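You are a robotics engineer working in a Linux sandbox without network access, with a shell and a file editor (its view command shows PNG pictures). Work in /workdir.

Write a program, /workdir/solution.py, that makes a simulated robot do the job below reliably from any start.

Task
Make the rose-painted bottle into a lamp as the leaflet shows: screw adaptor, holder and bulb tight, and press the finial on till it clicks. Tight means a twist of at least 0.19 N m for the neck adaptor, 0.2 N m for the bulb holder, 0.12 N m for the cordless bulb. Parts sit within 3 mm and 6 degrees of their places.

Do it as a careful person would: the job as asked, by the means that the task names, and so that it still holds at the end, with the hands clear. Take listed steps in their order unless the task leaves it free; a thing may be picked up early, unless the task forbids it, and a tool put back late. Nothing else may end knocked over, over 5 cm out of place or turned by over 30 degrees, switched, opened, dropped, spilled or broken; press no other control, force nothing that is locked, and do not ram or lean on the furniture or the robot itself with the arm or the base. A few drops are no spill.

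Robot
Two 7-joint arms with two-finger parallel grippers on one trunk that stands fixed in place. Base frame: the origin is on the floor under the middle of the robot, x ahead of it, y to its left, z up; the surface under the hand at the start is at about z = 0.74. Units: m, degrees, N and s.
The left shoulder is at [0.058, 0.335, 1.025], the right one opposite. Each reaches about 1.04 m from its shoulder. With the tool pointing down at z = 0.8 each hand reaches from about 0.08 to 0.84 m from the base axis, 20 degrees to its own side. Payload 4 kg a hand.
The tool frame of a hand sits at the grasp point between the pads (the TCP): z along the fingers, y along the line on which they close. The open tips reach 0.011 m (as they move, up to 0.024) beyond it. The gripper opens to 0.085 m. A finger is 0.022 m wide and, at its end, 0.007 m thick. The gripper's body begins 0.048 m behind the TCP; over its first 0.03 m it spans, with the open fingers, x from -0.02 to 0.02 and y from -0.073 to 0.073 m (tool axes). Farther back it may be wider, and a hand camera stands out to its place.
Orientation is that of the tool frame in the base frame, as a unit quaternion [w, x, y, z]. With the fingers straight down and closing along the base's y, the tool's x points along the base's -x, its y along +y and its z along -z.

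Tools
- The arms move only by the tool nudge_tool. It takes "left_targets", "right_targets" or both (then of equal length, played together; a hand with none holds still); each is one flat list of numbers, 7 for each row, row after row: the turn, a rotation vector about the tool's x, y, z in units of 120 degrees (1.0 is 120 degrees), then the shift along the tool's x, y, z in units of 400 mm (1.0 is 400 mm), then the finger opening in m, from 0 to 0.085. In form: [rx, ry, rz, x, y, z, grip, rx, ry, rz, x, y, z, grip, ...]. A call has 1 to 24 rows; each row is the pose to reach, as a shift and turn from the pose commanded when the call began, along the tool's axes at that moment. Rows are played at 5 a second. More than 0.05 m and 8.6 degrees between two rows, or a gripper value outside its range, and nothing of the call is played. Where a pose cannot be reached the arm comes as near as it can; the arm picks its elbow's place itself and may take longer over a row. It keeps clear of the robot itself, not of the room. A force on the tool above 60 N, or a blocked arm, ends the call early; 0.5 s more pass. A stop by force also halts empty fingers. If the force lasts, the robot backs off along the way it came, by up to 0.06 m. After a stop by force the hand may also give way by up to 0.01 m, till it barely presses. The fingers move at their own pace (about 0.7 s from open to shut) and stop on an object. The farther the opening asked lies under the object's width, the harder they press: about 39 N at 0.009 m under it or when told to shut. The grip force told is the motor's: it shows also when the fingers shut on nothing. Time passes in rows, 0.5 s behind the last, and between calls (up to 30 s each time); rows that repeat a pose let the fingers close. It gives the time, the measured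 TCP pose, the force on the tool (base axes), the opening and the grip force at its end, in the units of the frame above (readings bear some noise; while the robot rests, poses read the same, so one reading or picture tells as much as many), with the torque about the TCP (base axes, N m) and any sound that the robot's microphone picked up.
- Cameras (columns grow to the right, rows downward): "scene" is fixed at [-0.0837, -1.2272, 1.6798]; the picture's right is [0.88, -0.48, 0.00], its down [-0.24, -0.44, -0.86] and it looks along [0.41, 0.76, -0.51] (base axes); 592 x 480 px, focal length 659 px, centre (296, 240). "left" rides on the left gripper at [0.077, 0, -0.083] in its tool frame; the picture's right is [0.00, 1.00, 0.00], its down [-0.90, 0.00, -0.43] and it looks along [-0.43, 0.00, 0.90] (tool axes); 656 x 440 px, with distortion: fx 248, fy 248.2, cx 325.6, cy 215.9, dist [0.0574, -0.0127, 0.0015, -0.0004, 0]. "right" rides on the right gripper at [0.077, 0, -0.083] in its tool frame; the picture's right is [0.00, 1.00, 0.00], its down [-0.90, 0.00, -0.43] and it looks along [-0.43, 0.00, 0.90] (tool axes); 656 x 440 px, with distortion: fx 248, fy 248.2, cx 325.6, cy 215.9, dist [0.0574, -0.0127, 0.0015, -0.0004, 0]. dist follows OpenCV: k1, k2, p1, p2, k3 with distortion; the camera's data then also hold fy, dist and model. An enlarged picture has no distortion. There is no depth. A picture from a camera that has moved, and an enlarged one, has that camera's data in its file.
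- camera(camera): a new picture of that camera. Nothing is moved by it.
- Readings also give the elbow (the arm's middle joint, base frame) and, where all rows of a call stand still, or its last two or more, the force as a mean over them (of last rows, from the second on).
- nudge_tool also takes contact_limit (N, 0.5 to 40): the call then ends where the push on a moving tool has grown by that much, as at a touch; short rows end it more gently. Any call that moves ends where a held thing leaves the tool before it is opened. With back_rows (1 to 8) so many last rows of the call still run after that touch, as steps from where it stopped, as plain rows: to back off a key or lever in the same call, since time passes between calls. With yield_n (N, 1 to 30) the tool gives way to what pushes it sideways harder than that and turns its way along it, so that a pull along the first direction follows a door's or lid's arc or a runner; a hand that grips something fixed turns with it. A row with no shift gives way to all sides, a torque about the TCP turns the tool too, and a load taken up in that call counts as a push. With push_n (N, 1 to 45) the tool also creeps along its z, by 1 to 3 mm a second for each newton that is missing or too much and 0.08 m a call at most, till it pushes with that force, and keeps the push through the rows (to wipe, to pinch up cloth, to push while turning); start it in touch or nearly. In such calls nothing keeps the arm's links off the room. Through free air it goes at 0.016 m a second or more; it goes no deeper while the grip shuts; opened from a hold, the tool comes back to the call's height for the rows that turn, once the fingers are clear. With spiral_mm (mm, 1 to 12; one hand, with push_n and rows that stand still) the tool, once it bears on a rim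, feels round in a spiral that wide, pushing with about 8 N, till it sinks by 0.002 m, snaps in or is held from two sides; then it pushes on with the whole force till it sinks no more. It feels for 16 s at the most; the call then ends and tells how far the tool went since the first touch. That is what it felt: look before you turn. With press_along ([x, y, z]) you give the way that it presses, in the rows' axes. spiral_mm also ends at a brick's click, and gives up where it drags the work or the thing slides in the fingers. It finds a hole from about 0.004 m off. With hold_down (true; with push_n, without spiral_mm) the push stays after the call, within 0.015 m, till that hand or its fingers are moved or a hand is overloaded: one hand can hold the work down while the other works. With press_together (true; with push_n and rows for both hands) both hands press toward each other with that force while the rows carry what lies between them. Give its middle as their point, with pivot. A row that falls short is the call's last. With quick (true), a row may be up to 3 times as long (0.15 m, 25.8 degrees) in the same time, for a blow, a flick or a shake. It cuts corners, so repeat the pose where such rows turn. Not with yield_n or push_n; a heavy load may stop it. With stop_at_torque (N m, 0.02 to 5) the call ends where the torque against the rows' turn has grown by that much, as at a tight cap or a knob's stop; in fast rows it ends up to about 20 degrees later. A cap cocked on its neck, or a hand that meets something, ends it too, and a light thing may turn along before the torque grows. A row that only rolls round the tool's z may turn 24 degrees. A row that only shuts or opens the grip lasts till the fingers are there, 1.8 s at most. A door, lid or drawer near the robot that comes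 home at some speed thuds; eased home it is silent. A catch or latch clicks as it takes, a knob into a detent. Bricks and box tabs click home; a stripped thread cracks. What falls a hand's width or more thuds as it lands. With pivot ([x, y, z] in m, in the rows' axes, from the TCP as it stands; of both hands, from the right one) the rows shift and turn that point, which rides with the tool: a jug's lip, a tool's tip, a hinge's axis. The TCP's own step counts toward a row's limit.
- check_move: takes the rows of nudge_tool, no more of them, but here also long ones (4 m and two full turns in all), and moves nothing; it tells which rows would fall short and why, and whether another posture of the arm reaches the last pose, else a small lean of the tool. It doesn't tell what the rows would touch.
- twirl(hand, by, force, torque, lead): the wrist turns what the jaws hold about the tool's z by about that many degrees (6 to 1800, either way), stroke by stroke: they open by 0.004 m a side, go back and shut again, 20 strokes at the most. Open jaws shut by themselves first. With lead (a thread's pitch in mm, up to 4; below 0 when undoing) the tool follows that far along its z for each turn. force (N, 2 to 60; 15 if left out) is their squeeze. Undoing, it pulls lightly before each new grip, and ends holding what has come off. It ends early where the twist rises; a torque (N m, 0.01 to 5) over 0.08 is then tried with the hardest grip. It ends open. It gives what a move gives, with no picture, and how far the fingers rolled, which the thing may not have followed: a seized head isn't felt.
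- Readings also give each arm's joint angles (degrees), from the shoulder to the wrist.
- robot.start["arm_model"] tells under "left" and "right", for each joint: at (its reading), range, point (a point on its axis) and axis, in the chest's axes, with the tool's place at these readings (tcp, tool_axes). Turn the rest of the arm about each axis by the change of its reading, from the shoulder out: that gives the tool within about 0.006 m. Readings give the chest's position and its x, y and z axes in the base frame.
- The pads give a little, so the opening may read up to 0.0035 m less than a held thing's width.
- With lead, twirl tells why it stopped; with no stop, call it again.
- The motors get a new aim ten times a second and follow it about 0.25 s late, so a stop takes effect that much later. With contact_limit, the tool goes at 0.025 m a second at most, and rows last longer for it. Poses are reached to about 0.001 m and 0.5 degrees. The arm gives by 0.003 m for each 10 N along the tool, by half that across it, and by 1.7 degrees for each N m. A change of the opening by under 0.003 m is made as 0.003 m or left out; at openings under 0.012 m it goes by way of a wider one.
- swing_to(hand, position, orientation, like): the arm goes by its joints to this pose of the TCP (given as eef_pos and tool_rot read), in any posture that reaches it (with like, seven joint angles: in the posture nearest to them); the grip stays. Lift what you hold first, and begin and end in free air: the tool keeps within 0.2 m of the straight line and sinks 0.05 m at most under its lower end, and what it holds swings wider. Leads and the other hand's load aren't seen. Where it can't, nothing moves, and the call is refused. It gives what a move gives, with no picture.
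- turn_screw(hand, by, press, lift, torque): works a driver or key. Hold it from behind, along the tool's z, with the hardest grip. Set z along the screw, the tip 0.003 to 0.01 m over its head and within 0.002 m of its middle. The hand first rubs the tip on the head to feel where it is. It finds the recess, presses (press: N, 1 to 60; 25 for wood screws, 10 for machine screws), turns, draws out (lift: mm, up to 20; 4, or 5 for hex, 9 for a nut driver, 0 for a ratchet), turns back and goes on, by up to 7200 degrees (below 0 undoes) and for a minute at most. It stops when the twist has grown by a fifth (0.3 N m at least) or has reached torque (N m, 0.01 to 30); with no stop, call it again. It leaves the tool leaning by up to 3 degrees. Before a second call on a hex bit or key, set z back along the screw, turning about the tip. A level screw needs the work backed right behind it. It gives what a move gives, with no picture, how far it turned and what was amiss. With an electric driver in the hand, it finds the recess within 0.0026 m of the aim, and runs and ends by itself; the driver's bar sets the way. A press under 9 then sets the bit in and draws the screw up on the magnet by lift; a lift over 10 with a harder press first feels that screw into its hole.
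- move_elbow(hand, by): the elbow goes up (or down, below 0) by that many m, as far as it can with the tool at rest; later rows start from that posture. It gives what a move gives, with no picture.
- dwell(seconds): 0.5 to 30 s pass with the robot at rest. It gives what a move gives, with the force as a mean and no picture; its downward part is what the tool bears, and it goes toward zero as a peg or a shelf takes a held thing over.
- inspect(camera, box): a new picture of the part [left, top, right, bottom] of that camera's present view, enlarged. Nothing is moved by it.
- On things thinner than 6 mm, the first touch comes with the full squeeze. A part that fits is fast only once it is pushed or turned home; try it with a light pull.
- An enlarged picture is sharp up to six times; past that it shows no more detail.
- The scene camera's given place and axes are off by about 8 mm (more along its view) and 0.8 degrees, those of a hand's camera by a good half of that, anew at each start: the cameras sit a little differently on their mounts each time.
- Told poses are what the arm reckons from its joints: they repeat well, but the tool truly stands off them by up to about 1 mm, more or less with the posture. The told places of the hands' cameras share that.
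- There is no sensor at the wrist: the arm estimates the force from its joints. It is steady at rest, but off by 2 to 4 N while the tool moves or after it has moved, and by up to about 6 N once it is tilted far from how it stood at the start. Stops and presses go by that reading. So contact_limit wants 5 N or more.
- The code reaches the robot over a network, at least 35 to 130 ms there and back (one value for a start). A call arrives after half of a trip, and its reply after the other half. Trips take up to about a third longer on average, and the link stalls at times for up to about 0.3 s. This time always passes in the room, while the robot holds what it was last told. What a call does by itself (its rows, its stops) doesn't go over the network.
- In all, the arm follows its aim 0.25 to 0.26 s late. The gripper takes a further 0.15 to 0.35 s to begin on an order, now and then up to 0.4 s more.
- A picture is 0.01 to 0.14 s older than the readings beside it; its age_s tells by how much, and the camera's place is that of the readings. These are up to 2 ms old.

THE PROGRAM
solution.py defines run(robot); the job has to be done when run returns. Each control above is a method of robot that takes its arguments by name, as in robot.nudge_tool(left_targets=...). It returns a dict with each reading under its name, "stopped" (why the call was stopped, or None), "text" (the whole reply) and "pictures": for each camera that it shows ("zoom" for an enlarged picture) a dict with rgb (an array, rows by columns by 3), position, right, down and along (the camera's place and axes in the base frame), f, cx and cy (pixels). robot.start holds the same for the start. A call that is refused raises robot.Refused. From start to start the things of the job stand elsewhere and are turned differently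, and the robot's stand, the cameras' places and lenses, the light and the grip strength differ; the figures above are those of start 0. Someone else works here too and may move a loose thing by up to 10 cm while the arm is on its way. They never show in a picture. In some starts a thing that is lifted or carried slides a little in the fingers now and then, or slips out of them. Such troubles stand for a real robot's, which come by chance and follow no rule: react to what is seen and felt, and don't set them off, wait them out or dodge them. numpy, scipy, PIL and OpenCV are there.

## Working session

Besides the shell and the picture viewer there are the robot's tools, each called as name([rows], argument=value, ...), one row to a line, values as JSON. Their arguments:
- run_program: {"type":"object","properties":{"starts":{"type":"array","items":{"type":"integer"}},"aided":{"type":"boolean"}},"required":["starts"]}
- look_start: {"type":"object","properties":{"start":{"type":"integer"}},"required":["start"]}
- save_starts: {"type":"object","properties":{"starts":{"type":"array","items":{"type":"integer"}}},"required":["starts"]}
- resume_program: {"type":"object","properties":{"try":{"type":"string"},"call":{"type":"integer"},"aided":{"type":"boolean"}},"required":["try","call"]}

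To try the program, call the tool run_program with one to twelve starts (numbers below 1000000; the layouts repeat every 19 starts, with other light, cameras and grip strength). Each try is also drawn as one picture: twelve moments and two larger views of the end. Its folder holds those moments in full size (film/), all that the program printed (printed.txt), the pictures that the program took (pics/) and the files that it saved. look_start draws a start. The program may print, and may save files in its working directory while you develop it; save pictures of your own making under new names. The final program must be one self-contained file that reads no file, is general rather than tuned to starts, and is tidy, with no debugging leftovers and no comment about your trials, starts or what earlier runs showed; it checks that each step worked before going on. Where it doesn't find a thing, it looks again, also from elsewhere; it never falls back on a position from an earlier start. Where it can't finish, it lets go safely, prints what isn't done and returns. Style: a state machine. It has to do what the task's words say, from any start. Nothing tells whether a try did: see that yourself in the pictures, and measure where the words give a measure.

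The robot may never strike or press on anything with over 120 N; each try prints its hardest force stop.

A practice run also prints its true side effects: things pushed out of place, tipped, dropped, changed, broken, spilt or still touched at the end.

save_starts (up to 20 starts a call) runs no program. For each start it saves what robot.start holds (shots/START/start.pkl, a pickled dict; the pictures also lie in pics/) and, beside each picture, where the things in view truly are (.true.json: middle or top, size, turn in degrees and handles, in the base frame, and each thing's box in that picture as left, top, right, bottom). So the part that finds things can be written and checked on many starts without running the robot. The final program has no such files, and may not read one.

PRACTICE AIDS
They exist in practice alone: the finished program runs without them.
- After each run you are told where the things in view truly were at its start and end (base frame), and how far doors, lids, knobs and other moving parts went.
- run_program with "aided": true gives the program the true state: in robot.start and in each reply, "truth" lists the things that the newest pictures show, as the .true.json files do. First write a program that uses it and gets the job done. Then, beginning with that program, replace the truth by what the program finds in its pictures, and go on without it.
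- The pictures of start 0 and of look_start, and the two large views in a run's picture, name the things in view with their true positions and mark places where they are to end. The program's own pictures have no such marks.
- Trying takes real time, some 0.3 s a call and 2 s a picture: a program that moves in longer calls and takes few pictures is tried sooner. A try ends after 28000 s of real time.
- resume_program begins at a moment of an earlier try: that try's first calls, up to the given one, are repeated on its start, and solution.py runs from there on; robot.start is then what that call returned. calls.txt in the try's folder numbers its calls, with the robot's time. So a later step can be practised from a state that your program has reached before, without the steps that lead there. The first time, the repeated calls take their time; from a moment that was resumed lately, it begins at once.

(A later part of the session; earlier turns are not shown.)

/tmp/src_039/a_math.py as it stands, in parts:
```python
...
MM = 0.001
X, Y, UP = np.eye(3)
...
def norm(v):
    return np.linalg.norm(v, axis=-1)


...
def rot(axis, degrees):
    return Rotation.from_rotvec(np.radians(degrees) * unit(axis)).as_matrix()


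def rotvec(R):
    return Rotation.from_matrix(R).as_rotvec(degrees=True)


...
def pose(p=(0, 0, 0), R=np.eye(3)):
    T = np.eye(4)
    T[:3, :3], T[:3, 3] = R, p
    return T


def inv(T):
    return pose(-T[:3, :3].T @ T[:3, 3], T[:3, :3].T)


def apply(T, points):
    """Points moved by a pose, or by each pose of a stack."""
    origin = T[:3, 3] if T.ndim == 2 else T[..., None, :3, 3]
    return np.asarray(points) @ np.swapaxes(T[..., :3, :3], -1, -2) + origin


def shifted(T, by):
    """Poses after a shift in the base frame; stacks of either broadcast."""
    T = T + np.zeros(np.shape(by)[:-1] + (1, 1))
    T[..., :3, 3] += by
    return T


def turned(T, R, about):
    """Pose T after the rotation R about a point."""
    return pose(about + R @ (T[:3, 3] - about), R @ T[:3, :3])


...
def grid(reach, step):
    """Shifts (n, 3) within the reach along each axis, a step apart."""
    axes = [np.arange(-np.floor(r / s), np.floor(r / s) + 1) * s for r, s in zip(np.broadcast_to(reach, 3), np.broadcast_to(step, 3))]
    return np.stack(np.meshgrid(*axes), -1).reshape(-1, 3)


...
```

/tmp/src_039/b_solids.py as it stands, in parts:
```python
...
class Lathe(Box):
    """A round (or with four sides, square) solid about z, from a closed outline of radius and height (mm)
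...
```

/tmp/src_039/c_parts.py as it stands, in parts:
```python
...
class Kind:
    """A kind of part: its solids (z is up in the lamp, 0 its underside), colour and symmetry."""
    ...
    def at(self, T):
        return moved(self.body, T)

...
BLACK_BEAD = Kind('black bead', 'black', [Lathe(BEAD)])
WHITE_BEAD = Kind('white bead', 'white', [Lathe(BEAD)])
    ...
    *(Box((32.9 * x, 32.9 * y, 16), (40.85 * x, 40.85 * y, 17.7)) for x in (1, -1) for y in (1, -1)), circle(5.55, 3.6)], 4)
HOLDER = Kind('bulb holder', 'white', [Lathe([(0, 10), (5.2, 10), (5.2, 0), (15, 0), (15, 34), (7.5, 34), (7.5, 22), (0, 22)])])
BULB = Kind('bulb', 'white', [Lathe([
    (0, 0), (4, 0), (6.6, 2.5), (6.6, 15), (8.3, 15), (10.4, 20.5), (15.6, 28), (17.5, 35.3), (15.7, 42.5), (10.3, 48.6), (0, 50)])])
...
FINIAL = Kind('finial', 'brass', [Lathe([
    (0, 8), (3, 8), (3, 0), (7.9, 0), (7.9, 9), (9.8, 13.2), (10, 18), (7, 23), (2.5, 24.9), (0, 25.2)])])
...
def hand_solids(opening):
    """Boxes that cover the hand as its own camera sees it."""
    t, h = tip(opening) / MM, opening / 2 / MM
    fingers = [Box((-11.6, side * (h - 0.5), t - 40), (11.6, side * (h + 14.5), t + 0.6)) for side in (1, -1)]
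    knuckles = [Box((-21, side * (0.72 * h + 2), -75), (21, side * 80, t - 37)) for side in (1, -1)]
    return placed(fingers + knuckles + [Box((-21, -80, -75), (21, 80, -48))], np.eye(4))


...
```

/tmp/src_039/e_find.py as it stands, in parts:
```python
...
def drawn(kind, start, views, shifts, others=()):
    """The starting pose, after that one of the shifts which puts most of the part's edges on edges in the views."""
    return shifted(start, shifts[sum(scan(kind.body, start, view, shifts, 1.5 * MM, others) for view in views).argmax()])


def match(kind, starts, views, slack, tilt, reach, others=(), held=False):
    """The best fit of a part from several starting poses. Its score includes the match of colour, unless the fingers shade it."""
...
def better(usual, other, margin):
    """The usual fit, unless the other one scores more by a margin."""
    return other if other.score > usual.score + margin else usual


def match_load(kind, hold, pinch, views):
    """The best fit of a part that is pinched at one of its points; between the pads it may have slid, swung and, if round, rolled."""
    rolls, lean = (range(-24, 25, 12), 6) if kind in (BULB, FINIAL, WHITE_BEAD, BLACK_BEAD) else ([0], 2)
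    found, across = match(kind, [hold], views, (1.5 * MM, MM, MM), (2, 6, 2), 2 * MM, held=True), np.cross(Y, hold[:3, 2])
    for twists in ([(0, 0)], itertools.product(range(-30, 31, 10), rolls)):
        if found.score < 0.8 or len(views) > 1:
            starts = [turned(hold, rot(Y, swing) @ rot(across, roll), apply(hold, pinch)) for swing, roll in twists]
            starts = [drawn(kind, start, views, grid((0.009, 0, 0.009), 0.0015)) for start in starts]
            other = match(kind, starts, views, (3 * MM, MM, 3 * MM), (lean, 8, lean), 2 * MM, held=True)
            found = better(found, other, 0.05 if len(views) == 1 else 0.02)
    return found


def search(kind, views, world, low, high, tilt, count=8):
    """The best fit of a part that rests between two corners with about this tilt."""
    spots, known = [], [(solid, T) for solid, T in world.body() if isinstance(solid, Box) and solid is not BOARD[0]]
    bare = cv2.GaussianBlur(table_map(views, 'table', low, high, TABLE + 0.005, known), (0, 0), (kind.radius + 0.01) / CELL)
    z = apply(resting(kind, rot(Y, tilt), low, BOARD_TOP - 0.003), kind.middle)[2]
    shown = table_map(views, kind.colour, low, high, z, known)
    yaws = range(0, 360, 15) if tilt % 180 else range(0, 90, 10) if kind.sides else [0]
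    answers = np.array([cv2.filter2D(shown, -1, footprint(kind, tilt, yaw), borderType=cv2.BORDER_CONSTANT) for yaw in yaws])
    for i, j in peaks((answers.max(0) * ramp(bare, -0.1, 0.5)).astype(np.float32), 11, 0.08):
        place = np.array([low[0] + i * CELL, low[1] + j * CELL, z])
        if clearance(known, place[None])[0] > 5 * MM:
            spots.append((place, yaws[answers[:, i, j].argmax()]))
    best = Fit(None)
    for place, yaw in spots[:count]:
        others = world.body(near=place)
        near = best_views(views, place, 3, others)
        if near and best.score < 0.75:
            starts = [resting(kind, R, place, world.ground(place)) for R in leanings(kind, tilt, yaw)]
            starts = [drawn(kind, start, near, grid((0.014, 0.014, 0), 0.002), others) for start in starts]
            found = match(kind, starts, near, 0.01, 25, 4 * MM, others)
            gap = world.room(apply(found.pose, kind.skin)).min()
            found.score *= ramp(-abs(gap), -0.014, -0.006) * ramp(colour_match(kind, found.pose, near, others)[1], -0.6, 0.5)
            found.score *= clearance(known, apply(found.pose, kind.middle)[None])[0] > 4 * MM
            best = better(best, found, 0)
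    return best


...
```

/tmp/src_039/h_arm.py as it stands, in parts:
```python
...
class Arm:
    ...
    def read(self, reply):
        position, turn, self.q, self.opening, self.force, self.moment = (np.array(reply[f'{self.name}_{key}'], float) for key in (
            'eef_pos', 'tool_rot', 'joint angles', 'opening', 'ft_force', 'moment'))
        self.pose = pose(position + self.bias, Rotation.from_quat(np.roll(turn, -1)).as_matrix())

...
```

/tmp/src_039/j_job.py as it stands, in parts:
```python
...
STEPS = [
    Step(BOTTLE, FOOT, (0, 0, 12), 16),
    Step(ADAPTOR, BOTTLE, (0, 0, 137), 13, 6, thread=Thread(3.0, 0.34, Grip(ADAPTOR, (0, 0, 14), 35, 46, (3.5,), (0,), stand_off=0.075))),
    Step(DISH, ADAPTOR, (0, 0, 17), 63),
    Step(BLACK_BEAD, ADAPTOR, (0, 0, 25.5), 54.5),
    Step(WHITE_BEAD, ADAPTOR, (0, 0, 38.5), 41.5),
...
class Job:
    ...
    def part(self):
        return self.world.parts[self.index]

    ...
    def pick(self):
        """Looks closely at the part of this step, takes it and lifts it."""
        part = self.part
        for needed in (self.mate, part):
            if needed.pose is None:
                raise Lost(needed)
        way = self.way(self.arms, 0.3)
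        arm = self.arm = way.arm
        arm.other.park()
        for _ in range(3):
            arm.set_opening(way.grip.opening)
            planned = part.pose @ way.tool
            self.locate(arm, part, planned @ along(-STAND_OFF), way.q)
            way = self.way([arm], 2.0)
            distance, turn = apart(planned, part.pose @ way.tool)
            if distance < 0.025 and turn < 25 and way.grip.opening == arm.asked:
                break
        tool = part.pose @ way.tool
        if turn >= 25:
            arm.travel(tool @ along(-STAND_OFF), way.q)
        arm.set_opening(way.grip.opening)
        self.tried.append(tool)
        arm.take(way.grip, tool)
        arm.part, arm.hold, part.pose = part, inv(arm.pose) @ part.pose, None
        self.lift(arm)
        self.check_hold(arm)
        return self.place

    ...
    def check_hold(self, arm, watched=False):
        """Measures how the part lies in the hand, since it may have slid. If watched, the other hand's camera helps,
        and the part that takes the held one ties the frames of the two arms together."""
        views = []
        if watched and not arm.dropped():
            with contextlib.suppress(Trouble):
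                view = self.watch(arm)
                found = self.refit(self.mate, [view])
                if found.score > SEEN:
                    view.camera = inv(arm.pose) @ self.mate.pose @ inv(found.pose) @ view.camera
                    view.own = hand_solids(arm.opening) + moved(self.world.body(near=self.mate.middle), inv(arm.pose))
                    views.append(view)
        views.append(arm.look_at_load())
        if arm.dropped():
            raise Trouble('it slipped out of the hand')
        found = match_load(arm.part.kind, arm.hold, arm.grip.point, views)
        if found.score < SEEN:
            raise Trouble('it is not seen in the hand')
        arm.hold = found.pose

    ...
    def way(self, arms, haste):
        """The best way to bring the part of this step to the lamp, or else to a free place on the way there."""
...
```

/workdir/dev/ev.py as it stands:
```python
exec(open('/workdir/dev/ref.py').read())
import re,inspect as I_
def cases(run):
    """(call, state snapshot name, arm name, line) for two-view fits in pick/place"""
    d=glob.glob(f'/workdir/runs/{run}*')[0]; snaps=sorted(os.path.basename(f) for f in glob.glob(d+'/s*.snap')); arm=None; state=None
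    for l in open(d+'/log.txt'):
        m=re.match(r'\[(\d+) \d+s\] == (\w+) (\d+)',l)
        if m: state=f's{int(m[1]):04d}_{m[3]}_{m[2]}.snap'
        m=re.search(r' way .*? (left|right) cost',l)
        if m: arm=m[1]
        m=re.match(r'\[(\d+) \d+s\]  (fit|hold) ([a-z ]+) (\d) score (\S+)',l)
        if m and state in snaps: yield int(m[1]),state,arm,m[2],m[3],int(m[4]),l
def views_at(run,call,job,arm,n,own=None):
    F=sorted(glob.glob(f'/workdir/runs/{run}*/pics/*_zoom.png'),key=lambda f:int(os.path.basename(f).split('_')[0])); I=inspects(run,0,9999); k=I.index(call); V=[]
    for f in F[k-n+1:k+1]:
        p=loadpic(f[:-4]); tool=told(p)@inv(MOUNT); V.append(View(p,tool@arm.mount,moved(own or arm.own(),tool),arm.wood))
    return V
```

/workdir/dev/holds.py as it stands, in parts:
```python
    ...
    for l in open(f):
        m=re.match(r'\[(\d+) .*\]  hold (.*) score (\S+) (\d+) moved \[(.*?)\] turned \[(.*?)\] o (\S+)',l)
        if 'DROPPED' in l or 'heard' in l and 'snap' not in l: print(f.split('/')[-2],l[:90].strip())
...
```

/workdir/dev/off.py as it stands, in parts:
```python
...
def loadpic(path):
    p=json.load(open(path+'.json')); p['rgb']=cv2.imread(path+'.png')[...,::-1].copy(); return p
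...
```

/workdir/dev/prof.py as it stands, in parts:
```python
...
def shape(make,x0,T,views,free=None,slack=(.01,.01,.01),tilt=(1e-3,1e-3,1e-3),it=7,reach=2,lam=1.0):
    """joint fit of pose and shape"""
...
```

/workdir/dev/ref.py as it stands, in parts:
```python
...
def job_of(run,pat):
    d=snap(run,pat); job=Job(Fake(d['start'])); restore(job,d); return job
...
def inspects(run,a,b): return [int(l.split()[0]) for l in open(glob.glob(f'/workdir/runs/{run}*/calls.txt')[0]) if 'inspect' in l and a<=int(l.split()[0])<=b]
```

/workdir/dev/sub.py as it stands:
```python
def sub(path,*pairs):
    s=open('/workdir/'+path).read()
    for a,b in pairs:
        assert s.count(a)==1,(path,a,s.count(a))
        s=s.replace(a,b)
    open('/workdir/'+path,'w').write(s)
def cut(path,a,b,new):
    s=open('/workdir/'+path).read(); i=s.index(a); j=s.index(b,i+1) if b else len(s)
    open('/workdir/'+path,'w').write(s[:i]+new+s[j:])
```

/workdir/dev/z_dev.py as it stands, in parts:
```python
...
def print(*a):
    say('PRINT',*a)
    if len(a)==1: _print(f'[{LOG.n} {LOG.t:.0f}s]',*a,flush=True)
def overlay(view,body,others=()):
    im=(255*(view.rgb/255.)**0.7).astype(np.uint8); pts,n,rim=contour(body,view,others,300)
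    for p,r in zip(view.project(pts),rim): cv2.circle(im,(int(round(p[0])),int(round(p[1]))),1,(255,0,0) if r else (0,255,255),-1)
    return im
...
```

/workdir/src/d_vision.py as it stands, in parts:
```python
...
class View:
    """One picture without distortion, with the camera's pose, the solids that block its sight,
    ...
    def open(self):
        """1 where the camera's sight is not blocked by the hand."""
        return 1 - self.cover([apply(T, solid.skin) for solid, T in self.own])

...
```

```bash
cd /workdir && python - <<'E'
import cv2,glob,numpy as np
T=[]
for r,p in (('039_start10','o0355*'),('038_start2','o0366*'),('039_start5','o0352*'),('039_start5','o0362*'),('039_start5','o0382*')):
    im=cv2.imread(glob.glob(f'runs/{r}/{p}')[0])
    for x in range(0,im.shape[1],656): T.append(cv2.resize(im[:,x:x+656],(492,330),interpolation=cv2.INTER_AREA))
cv2.imwrite('view/a.png',np.vstack([np.hstack(T[:3]),np.hstack(T[3:6])]))
E
for r in 038_start2 038_start3 038_start6 038_start9 039_start5 039_start7 039_start8 039_start10 039_start11 039_start12 039_start13 039_start28; do echo -n "$r: "; grep "hold bulb holder\|entry .* 12.0\|rest .* 6.0" runs/$r/log.txt | sed 's/.*hold bulb holder \(.\) score \([0-9.]*\) .* moved \(\[[^]]*\]\).*middle \(\[[^]]*\]\)/\2 \3 \4/; s/.*PRINT \([a-z]* [0-9.]*\).*/\1/' | tail -n +2 | tr '\n' ';'; echo; done
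```

```text
038_start2: 0.77 [-1.65 -0.84  1.17] [-1.72 -0.17 23.92];0.76 [-0.   -0.05  0.06] [-1.72 -0.21 23.99];entry 7.4;rest 6.2;
038_start3: 0.8 [-0.68  0.62  0.72] [-3.25 -0.   22.87];0.85 [-0.02  0.01  0.04] [-3.27  0.   22.91];entry 8.48;rest 5.68;
038_start6: 0.81 [-0.95 -0.03  0.59] [-2.88  0.05 23.15];0.83 [-0.08  0.01  0.13] [-2.96  0.06 23.28];entry 7.66;rest 6.17;
038_start9: 0.78 [-0.87  0.42  0.47] [-2.82 -0.02 22.43];0.81 [-0.04  0.02  0.03] [-2.86 -0.   22.45];entry 8.58;rest 6.11;
039_start5: 0.82 [-0.9  -0.36  0.47] [-0.26 -0.05 23.6 ];0.79 [-0.29 -0.05  0.31] [-0.55 -0.1  23.91];entry 10.22;0.6 [ 1.98  0.27 -1.72] [ 1.43  0.17 22.2 ];entry 7.95;rest 7.46;
039_start7: 0.76 [-1.11 -0.44  0.85] [-0.78 -0.07 23.56];0.79 [-0.19 -0.03  0.23] [-0.97 -0.1  23.79];entry 8.7;rest 5.5;
039_start8: 0.79 [-0.96  0.47  0.42] [-2.93  0.03 22.75];0.88 [-1.    0.03  3.66] [-3.93  0.07 26.41];0.68 [ 0.79  0.05 -0.54] [-3.14  0.11 25.87];entry 8.2;rest 7.1;
039_start10: 0.76 [-1.78 -0.22  0.72] [-2.   -0.11 23.27];0.81 [-0.2   0.    0.29] [-2.19 -0.1  23.55];entry 9.05;rest 5.45;
039_start11: 0.78 [-0.88  0.39  0.39] [-0.26  0.02 23.1 ];0.85 [-0.03 -0.   -0.01] [-0.28  0.02 23.08];entry 9.5;rest 5.8;
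039_start12: 0.77 [-1.02 -0.14  0.58] [-1.36 -0.17 24.1 ];0.8 [-0.22  0.01  0.26] [-1.59 -0.16 24.36];entry 9.27;rest 6.27;
039_start13: 0.8 [-0.67  0.3   0.8 ] [-1.51 -0.09 23.13];0.82 [-0.16 -0.01  0.22] [-1.67 -0.1  23.35];entry 9.24;rest 5.74;
039_start28: 0.79 [-0.15  0.18 -0.1 ] [-2.88 -0.07 23.01];0.82 [ 0.16  0.02 -0.23] [-2.72 -0.05 22.79];entry 7.79;rest 6.23;
```

View /workdir/view/a.png

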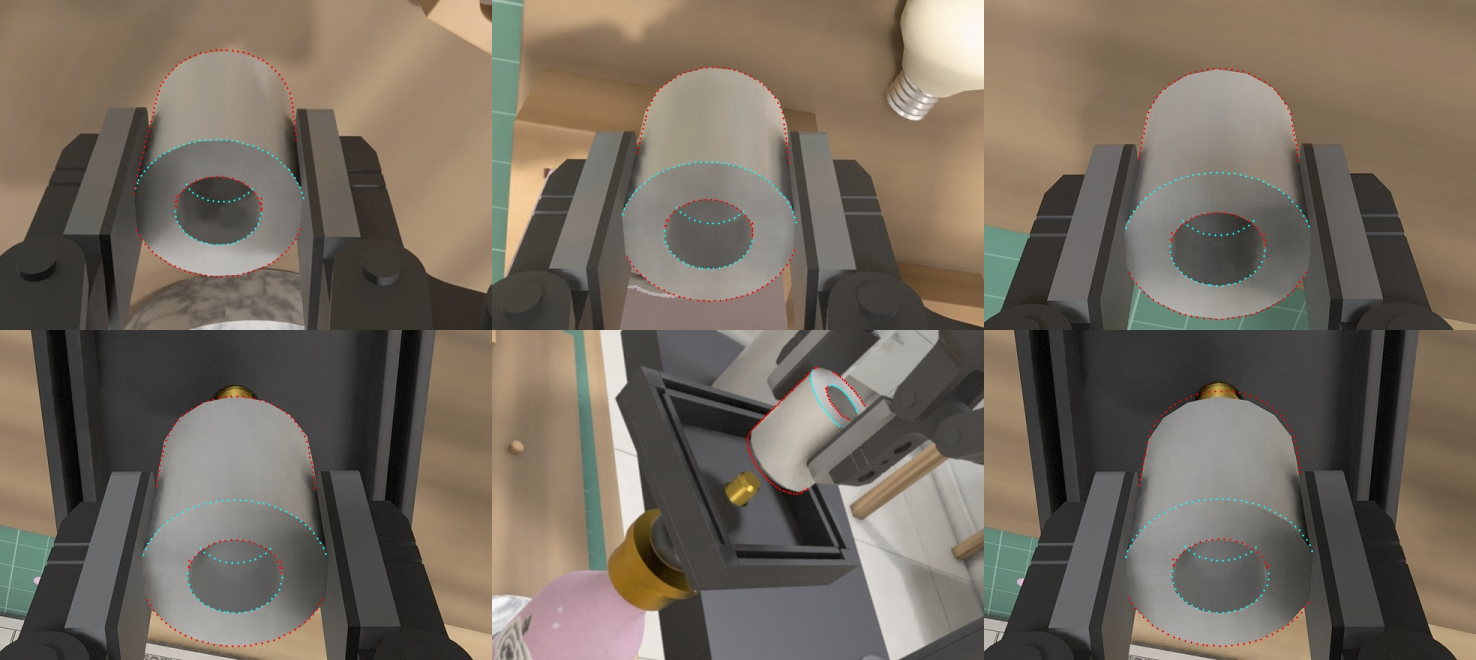

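```bash
cd /workdir && cat > dev/hc.py <<'E'
exec(open('/workdir/dev/ev.py').read())
# cache own-camera hold looks: (run, call, kind, start hold, logged fit delta, view args)
C=[]
for run in ['038_start2','038_start3','038_start6','038_start9','039_start5','039_start7','039_start8','039_start10','039_start11','039_start12','039_start13','039_start28']:
    d=glob.glob(f'/workdir/runs/{run}*')[0]; F=sorted(glob.glob(d+'/pics/*_zoom.png'),key=lambda f:int(os.path.basename(f).split('_')[0])); I=inspects(run,0,9999)
    for call,state,hand,what,name,n,l in cases(run):
        if what!='hold' or n!=1: continue
        m=re.search(r'moved \[(.*?)\] turned \[(.*?)\] o (\S+)',l); dv,t=(np.array(m[k].split(),float) for k in (1,2))
        if 'pick' in state:
            nxt=glob.glob(d+f'/s{call:04d}_*_place.snap')
            if not nxt: continue
            job=job_of(run,os.path.basename(nxt[0])); arm=job.arm; k=arm.part.kind
            H=shifted(turned(arm.hold,rot(t,-norm(t)),apply(arm.hold,k.middle)),-dv*MM)
        else:
            job=job_of(run,state); arm=job.arm; H=arm.hold
        C.append(dict(run=run,call=call,kind=name,first='pick' in state,start=H,d=dv,t=t,opening=float(m[3])*MM,pinch=arm.grip.point,pic=F[I.index(call)][:-4],mount=arm.mount,wood=arm.wood))
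pickle.dump(C,open('/workdir/dev/holdcases.pkl','wb')); print(len(C))
E
python dev/hc.py; cat > /tmp/r.py <<'E'
exec(open('/workdir/dev/ev.py').read())
C=pickle.load(open('/workdir/dev/holdcases.pkl','rb')); K={s.kind.name:s.kind for s in STEPS}
def show(tag,D):
    D=np.array(D); print('   ',tag.ljust(8),'med',np.median(D,0).round(2),'mad',(1.5*np.median(np.abs(D-np.median(D,0)),0)).round(2))
for name,k in K.items():
    cs=[c for c in C if c['kind']==name and c['first']][:14]; print(name,len(cs)); show('old',[np.r_[c['d'],c['t']] for c in cs])
    V=[View(loadpic(c['pic']),c['mount'],hand_solids(c['opening']),c['wood']) for c in cs]
    for SWELL,slack,tilt in ((.1*MM,(1.5,1,1),(2,6,2)),(.3*MM,(.4,1,.4),(2,3,2))):
        D=[]
        for c,v in zip(cs,V):
            f=match(k,[c['start']],[v],np.array(slack)*MM,tilt,2*MM,held=True)
            D.append(np.r_[(apply(f.pose,k.middle)-apply(c['start'],k.middle))/MM,rotvec(f.pose[:3,:3]@c['start'][:3,:3].T),f.score])
        show(str(SWELL/MM),D)
E
python /tmp/r.py
```

```text
320
bottle 12
    old      med [ 0.1   0.06  0.11  0.01 -0.08 -0.11] mad [0.29 0.34 0.3  0.17 0.1  0.13]
    0.1      med [ 0.09  0.05  0.11  0.01 -0.1  -0.1   0.87] mad [0.27 0.34 0.26 0.18 0.09 0.15 0.04]
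    0.3      med [ 0.06  0.06  0.05 -0.01 -0.14 -0.13  0.87] mad [0.11 0.33 0.08 0.19 0.11 0.08 0.04]
neck adaptor 12
    old      med [ 0.24  0.06  0.28  0.04 -0.2   0.16] mad [0.29 0.32 0.37 0.16 0.16 0.47]
    0.1      med [ 0.27  0.05  0.1   0.02 -0.2   0.17  0.84] mad [0.23 0.32 0.25 0.15 0.24 0.47 0.08]
    0.3      med [ 0.21  0.05  0.04  0.01 -0.04  0.17  0.82] mad [0.24 0.29 0.09 0.15 0.28 0.45 0.08]
dish 12
    old      med [ 0.04  0.09  0.32 -0.1  -0.22  0.06] mad [0.22 0.19 0.23 0.31 0.25 0.02]
    0.1      med [ 0.14  0.08  0.21 -0.1  -0.21  0.05  0.9 ] mad [0.21 0.2  0.21 0.33 0.26 0.03 0.02]
    0.3      med [ 0.18  0.08  0.17 -0.1  -0.21  0.05  0.91] mad [0.15 0.21 0.19 0.28 0.25 0.04 0.01]
black bead 14
    old      med [-0.06  0.02 -0.11  0.1  -0.98  0.04] mad [0.21 0.34 0.35 0.15 0.21 0.08]
    0.1      med [ 0.03  0.02 -0.15  0.1  -0.94  0.    0.82] mad [0.31 0.32 0.17 0.16 0.37 0.06 0.04]
    0.3      med [-0.02  0.03 -0.09  0.04 -0.83  0.02  0.83] mad [0.23 0.35 0.13 0.12 0.53 0.06 0.03]
white bead 12
    old      med [ 0.08 -0.09 -0.17  0.05 -0.69  0.04] mad [0.18 0.22 0.23 0.26 0.32 0.03]
    0.1      med [-0.02 -0.09 -0.05  0.05 -0.75  0.03  0.82] mad [0.14 0.22 0.13 0.23 0.35 0.05 0.03]
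    0.3      med [ 0.05 -0.09  0.05  0.06 -0.72  0.03  0.82] mad [0.18 0.23 0.12 0.16 0.33 0.03 0.03]
shade base 12
    old      med [-0.28 -0.34  0.1  -0.06  0.08 -0.01] mad [0.47 0.55 0.23 0.22 0.04 0.06]
    0.1      med [-0.29 -0.34  0.12 -0.07  0.04 -0.03  0.78] mad [0.48 0.52 0.25 0.3  0.11 0.07 0.02]
    0.3      med [-0.22 -0.42  0.02  0.07  0.12  0.01  0.76] mad [0.26 0.6  0.04 0.24 0.2  0.08 0.03]
bulb holder 12
    old      med [-0.92  0.08  0.58  0.07 -0.89  0.02] mad [0.21 0.49 0.22 0.11 0.19 0.06]
    0.1      med [-0.88  0.07  0.5   0.05 -0.7   0.02  0.78] mad [0.13 0.49 0.18 0.12 0.31 0.02 0.03]
    0.3      med [-0.12  0.1  -0.09  0.03  0.28 -0.    0.64] mad [0.07 0.43 0.07 0.11 0.56 0.05 0.05]
bulb 11
    old      med [ 0.44 -0.07 -0.26  0.07  0.08  0.06] mad [0.87 0.36 0.45 0.22 2.49 0.27]
    0.1      med [ 0.25 -0.07 -0.14  0.08  0.08  0.07  0.82] mad [0.75 0.35 0.22 0.18 2.03 0.22 0.03]
    0.3      med [ 0.07 -0.02  0.03  0.01 -0.08 -0.03  0.81] mad [0.23 0.39 0.14 0.21 0.89 0.18 0.04]
panel 14
    old      med [-0.02 -0.1  -0.13  0.02  0.03 -0.06] mad [0.29 0.32 0.15 0.18 0.2  0.2 ]
    0.1      med [-0.03 -0.1  -0.09  0.01  0.02 -0.05  0.92] mad [0.25 0.32 0.1  0.15 0.18 0.21 0.02]
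    0.3      med [-0.02 -0.11 -0.02  0.03  0.06 -0.05  0.91] mad [0.05 0.33 0.02 0.1  0.15 0.26 0.01]
roof 10
    old      med [ 0.03  0.06  0.04 -0.02  0.08  0.05] mad [0.17 0.52 0.25 0.08 0.14 0.08]
    0.1      med [ 0.06  0.06 -0.04 -0.01  0.08  0.04  0.89] mad [0.18 0.53 0.2  0.08 0.14 0.08 0.04]
    0.3      med [ 0.12  0.06  0.01 -0.03  0.1   0.01  0.87] mad [0.16 0.53 0.05 0.12 0.16 0.08 0.05]
finial 10
    old      med [ 0.24 -0.15 -0.2  -0.04  0.46  0.03] mad [0.3  0.49 0.23 0.13 0.99 0.17]
    0.1      med [ 0.16 -0.15 -0.1  -0.01  0.56  0.02  0.85] mad [0.22 0.48 0.15 0.13 0.88 0.2  0.06]
    0.3      med [ 0.07 -0.15  0.06 -0.06  0.56  0.03  0.85] mad [0.17 0.47 0.11 0.07 0.71 0.2  0.05]
```

```bash
cd /workdir && python - <<'E'
import json
T=json.load(open('shots/0/pics/000_scene.true.json')); T=T if isinstance(T,list) else T.get('things',T)
for t in T:
    if t['name'] in('bulb holder','cordless bulb','wooden bead'): print({k:v for k,v in t.items() if k in('name','size','centre','top')})
E
cat > /tmp/r.py <<'E'
exec(open('/workdir/dev/ev.py').read())
C=pickle.load(open('/workdir/dev/holdcases.pkl','rb'))
cs=[c for c in C if c['kind']=='bulb holder' and c['first']]
V=[View(loadpic(c['pic']),c['mount'],hand_solids(c['opening']),c['wood']) for c in cs]
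SWELL=.1*MM
for R,H,b,z0 in ((15,34,7.5,0),(15,34,7.3,0),(15,34,7.7,0),(14.85,34,7.5,0),(15,33.5,7.5,0),(15,34,7.5,.5),(14.85,34,7.35,0),(14.85,34,7.7,0)):
    k=Kind('h','white',[Lathe([(0, 10), (5.2, 10), (5.2, z0), (R, z0), (R, H), (b, H), (b, 22), (0, 22)])]); D=[]
    for c,v in zip(cs,V):
        f=match(k,[c['start']],[v],np.array((1.5,1,1))*MM,(2,6,2),2*MM,held=True)
        D.append(np.r_[(apply(f.pose,k.middle)-apply(c['start'],k.middle))/MM,rotvec(f.pose[:3,:3]@c['start'][:3,:3].T),f.score])
    print(R,H,b,z0,np.median(D,0).round(2))
c=cs[4]; v=V[4]; T=shifted(c['start'],c['d'][1]*MM*Y)
im=overlay(v,HOLDER.at(T),gamma=.7); cv2.imwrite('/workdir/view/a.png',cv2.resize(im[40:440,130:530],None,fx=2,fy=2,interpolation=cv2.INTER_CUBIC)[...,::-1])
E
python /tmp/r.py
```

```text
{'name': 'wooden bead', 'centre': [0.451, 0.053, 0.755], 'size': [0.029, 0.029, 0.013]}
{'name': 'wooden bead', 'centre': [0.67, -0.251, 0.755], 'size': [0.029, 0.029, 0.013]}
{'name': 'wooden bead', 'centre': [0.428, 0.355, 0.751], 'size': [0.029, 0.029, 0.013]}
{'name': 'bulb holder', 'centre': [0.727, -0.157, 0.766], 'size': [0.03, 0.03, 0.034]}
{'name': 'cordless bulb', 'centre': [0.543, -0.157, 0.762], 'size': [0.035, 0.035, 0.05]}
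15 34 7.5 0 [-0.88  0.07  0.5   0.05 -0.7   0.02  0.78]
15 34 7.3 0 [-0.72  0.08  0.28  0.07 -1.03 -0.04  0.79]
15 34 7.7 0 [-0.93  0.09  0.56  0.01 -0.48  0.    0.74]
14.85 34 7.5 0 [-0.57  0.07  0.14  0.08 -0.94 -0.01  0.77]
15 33.5 7.5 0 [-0.81  0.08  0.11  0.04 -0.59  0.03  0.81]
15 34 7.5 0.5 [-0.79  0.08  0.47  0.04 -0.57 -0.    0.8 ]
14.85 34 7.35 0 [-0.43  0.08 -0.08  0.13 -1.14  0.01  0.79]
14.85 34 7.7 0 [-0.55  0.1   0.14 -0.03 -0.79 -0.    0.72]
```

View /workdir/view/a.png

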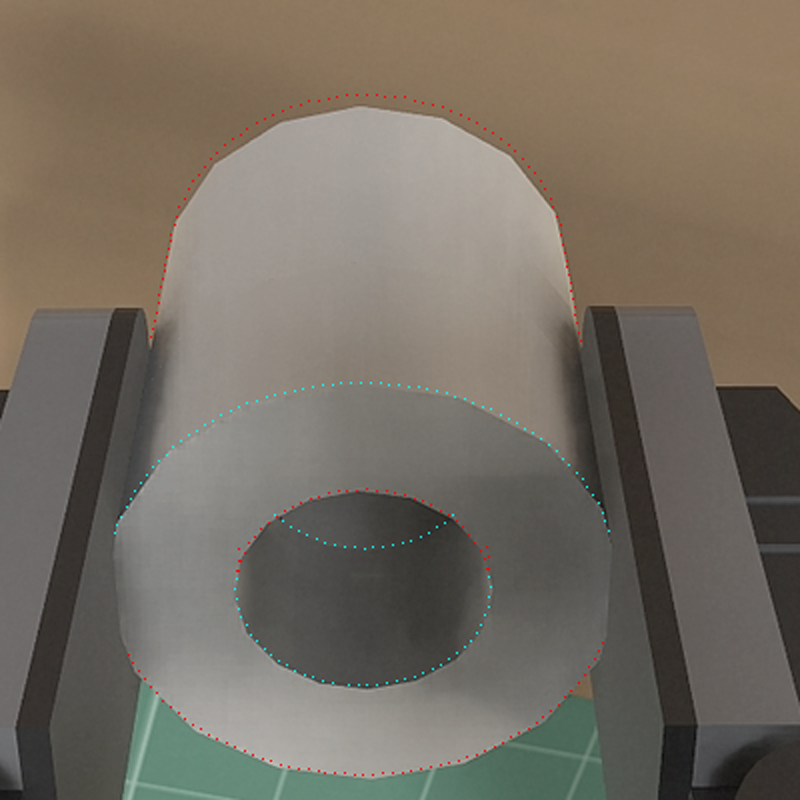

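```bash
cd /workdir && cat > /tmp/r.py <<'E'
exec(open('/workdir/dev/ev.py').read())
C=pickle.load(open('/workdir/dev/holdcases.pkl','rb'))
cs=[c for c in C if c['kind']=='bulb holder' and c['first']]
V=[View(loadpic(c['pic']),c['mount'],hand_solids(c['opening']),c['wood']) for c in cs]
SWELL=.1*MM
for R,b,rb,zb in ((14.85,7.4,14.85,.01),(14.85,7.4,14,.8),(14.85,7.4,13.8,1),(14.85,7.4,13.3,1.5),(14.85,7.4,12.8,2),(14.9,7.4,13.3,1.5),(14.9,7.3,13.3,1.5),(14.8,7.3,13.3,1.5),(14.85,7.4,14.1,33)):
    k=Kind('h','white',[Lathe([(0, 10), (5.2, 10), (5.2, 0), (rb,0),(R, zb), (R, 34), (b, 34), (b, 22), (0, 22)])]); D=[]
    for c,v in zip(cs,V):
        f=match(k,[c['start']],[v],np.array((1.5,1,1))*MM,(2,6,2),2*MM,held=True)
        D.append(np.r_[(apply(f.pose,k.middle)-apply(c['start'],k.middle))/MM,rotvec(f.pose[:3,:3]@c['start'][:3,:3].T),f.score])
    print(R,b,rb,zb,np.median(D,0).round(2))
E
python /tmp/r.py; python - <<'E'
import cv2,glob,numpy as np
a=cv2.imread(glob.glob('/workdir/runs/039_start5/o0382*')[0])[:,:656]
exec(open('/workdir/dev/ev.py').read())
d=glob.glob('/workdir/runs/039_start5')[0]; F=sorted(glob.glob(d+'/pics/*_zoom.png'),key=lambda f:int(os.path.basename(f).split('_')[0])); I=inspects('039_start5',0,9999)
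im=cv2.imread(F[I.index(380)]); cv2.imwrite('/workdir/view/a.png',cv2.resize((255*(im[20:300,250:560]/255.)**.7).astype(np.uint8),None,fx=2.5,fy=2.5,interpolation=cv2.INTER_CUBIC))
E
```

```text
14.85 7.4 14.85 0.01 [-0.48  0.08 -0.03  0.13 -1.11 -0.    0.77]
14.85 7.4 14 0.8 [-0.24  0.08 -0.18  0.06 -0.64  0.03  0.79]
14.85 7.4 13.8 1 [-0.17  0.08 -0.21  0.06 -0.53  0.02  0.79]
14.85 7.4 13.3 1.5 [ 0.08  0.07 -0.31  0.03 -0.25  0.01  0.8 ]
14.85 7.4 12.8 2 [ 0.32  0.07 -0.47  0.03  0.   -0.01  0.81]
14.9 7.4 13.3 1.5 [-0.03  0.07 -0.18  0.03 -0.23 -0.01  0.81]
14.9 7.3 13.3 1.5 [ 0.03  0.08 -0.28  0.05 -0.34 -0.06  0.81]
14.8 7.3 13.3 1.5 [ 0.29  0.07 -0.57  0.08 -0.42 -0.01  0.8 ]
14.85 7.4 14.1 33 [ 0.18 -0.03 -0.42  0.19 -0.18  0.02  0.7 ]
```

View /workdir/view/a.png

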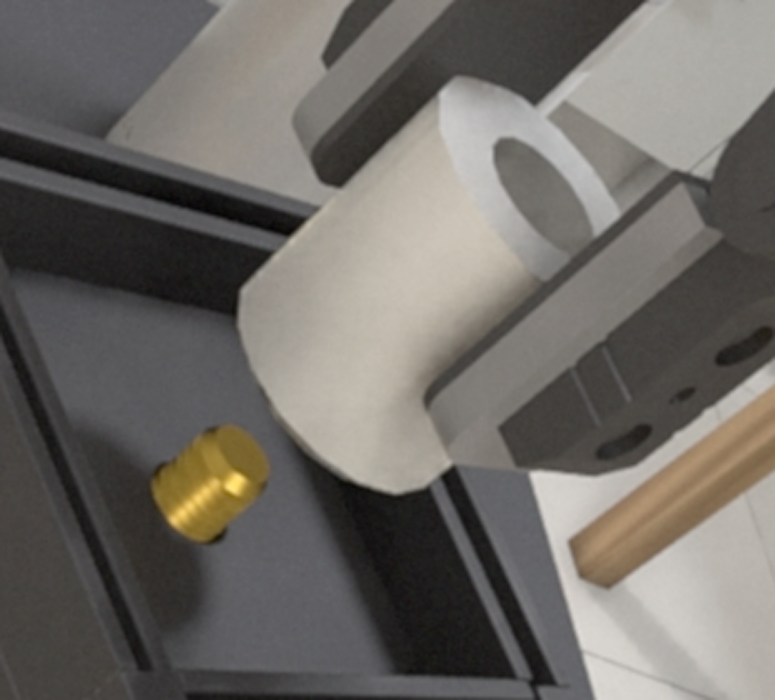

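```bash
cd /workdir && cat > /tmp/e.py <<'E'
exec(open('/workdir/dev/sub.py').read())
sub('src/c_parts.py',("[(0, 10), (5.2, 10), (5.2, 0), (15, 0), (15, 34), (7.5, 34), (7.5, 22), (0, 22)])])",
 "[\n    (0, 10), (5.2, 10), (5.2, 0), (12.9, 0), (14.9, 1.7), (14.9, 34), (7.4, 34), (7.4, 22), (0, 22)])])"))
cut('src/e_find.py','def match_load(','def search(','''def match_load(kind, hold, views):
    """The best fit of a pinched part. It may have slid between the pads; that it has swung, or rolled if it is round,
    shows only if there is a view from the side too."""
    found, across = match(kind, [hold], views, 0.7 * MM, (1, 2, 1), 0.6 * MM, held=True), np.cross(Y, hold[:3, 2])
    rolls, lean = (range(-24, 25, 12), 6) if kind in (BULB, FINIAL, WHITE_BEAD, BLACK_BEAD) else ([0], 2)
    searches = [([(0, 0)], MM, 0.03)] + [(itertools.product(range(-30, 31, 10), rolls), 2 * MM, 0.02)] * (len(views) > 1)
    for twists, reach, margin in searches:
        starts = [turned(hold, rot(Y, swing) @ rot(across, roll), 0.015 * UP) for swing, roll in twists]
        starts = [drawn(kind, start, views, grid((0.006, 0, 0.009), 0.001)) for start in starts]
        found = better(found, match(kind, starts, views, (2 * MM, MM, 2 * MM), (lean, 4 * len(views), lean), reach, held=True), margin)
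    return found


''')
sub('src/j_job.py',("match_load(arm.part.kind, arm.hold, arm.grip.point, views)","match_load(arm.part.kind, arm.hold, views)"),
("part, inv(arm.pose) @ part.pose, None","part, inv(way.tool), None"))
E
python /tmp/e.py; cat > /tmp/r.py <<'E'
exec(open('/workdir/dev/ev.py').read())
C=pickle.load(open('/workdir/dev/holdcases.pkl','rb')); K={s.kind.name:s.kind for s in STEPS}
for c in C:
    k=K[c['kind']]; v=View(loadpic(c['pic']),c['mount'],hand_solids(c['opening']),c['wood'])
    H=shifted(c['start'],c['d'][1]*MM*Y) if c['first'] else c['start']
    f=match_load(k,H,[v]); d=(apply(f.pose,k.middle)-apply(H,k.middle))/MM; t=rotvec(f.pose[:3,:3]@H[:3,:3].T)
    o=c['d']*(1,not c['first'],1)
    big=lambda d,t:norm(d)>.9 or norm(t)>2 or abs(d[1])>.35
    if (big(d,t) or big(o,c['t']) and not(k is HOLDER and c['first']) or f.score<.65) and not(k is HOLDER and not c['first'] and norm(o)<1): print(c['run'][2:],c['call'],c['kind'],'1st' if c['first'] else '2nd','old',o.round(1),c['t'].round(1),'new',d.round(1),t.round(1),round(f.score,2))
E
time python /tmp/r.py
```

```text
8_start3 85 neck adaptor 1st old [0.4 0.  0.4] [-0.1 -2.1 -0.6] new [0.5 0.  0.1] [-0.1 -1.8 -0.5] 0.74
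8_start3 432 bulb 1st old [ 1.2 -0.  -0.4] [0.2 1.  0.1] new [ 0.7  0.  -0.1] [0.  0.1 0.1] 0.87
8_start6 193 black bead 1st old [-0.9  0.  -0.3] [ 0.1 -0.9 -0. ] new [-0.7  0.  -0.6] [ 0.  -0.6 -0. ] 0.84
8_start6 281 black bead 2nd old [ 0.4 -0.  -0.1] [0.1 2.5 0.1] new [ 0.2 -0.  -0.1] [ 0.   0.9 -0. ] 0.81
8_start6 427 bulb 1st old [ 0.   0.  -0.7] [ 0.2 -1.7  0.5] new [ 0.2  0.1 -1. ] [-0.7 -1.9  0.4] 0.82
8_start6 558 panel 2nd old [-1.  -0.2  0.5] [1.1 7.4 0.4] new [-0.1 -0.  -0.1] [0.1 0.2 0. ] 0.91
9_start5 85 neck adaptor 1st old [-0.3  0.   0.9] [ 0.  -0.7 -0.5] new [-0.2  0.   0.3] [-0.1 -0.1 -0.4] 0.85
9_start5 156 dish 1st old [-1.   0.   0.2] [-0.6 -0.6  0.3] new [-0.7  0.  -0.2] [-0.6 -0.5  0.3] 0.97
9_start5 704 roof 2nd old [-0.7  0.   3.6] [-0.3 -3.1  2.8] new [-0.8  0.   3.7] [-0.3 -3.   2.8] 0.68
9_start7 424 shade base 2nd old [-0.1  0.   3. ] [1.2 0.5 0.1] new [-0.2  0.1  3.1] [1.2 0.4 0.1] 0.77
9_start7 819 roof 2nd old [0.3 0.1 4. ] [-0.3  0.8  2.8] new [ 0.4 -0.1  5.6] [ 0.2 -0.8  1.8] 0.55
9_start8 158 dish 1st old [0. 0. 1.] [-0.3  0.7 -0.4] new [ 0.3 -0.   0.6] [-0.1  0.2 -0.2] 0.95
9_start8 363 bulb holder 2nd old [-1.   0.   3.7] [-0.1  0.2 -0. ] new [-0.1 -0.   2.8] [-0.1  0.5  0.1] 0.87
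9_start8 579 panel 2nd old [-1.6  0.   7.1] [0.2 1.  0. ] new [-2.5  0.1  9. ] [ 0.3  1.  -0. ] 0.93
9_start8 631 panel 2nd old [ 0.6 -0.4 -0.1] [0.6 0.8 0.2] new [0.  0.  0.1] [0.  0.1 0.1] 0.97
9_start10 427 bulb 1st old [ 0.4  0.  -0.8] [ 0.4 -3.5  0.6] new [ 0.4  0.1 -0.1] [ 0.  -0.8  0. ] 0.71
9_start10 570 panel 2nd old [ 5.8  0.4 -7.1] [-0.9 18.8 -0.3] new [0.1 0.1 0. ] [-0.1 -0.  -0.1] 0.92
9_start11 212 black bead 1st old [ 0.1 -0.  -0.3] [ 0.2 -2.4  0.1] new [ 0.1  0.  -0.3] [ 0.1 -2.1  0. ] 0.82
9_start11 250 white bead 1st old [-0.  -0.  -0.6] [-0.2 -2.1  0. ] new [-0.1 -0.  -0.5] [-0.1 -1.6  0. ] 0.74
9_start11 433 bulb 1st old [4.4 0.  2.8] [-0.4 28.8 -0.4] new [ 0.6 -0.   0. ] [ 0.   0.4 -0. ] 0.8
9_start13 420 bulb 1st old [ 1.  -0.  -1.2] [-0.   0.6  0.1] new [ 0.8 -0.  -1. ] [-1.4  0.7  0.4] 0.75
9_start13 553 panel 2nd old [0.9 0.5 0.2] [-0.4  0.6 -0.3] new [0.2 0.1 0.1] [ 0.2 -0.2 -0.2] 0.92
9_start13 635 panel 2nd old [1.  0.5 0.2] [-0.7  1.2 -0.2] new [0.2 0.  0.1] [ 0.   0.3 -0.1] 0.93
9_start28 47 bottle 1st old [0.1 0.  0.9] [ 0.3 -1.1 -0.1] new [0.1 0.  0.6] [ 0.1 -1.  -0.1] 0.88
real	0m26.569s
user	0m24.474s
sys	0m1.003s
```

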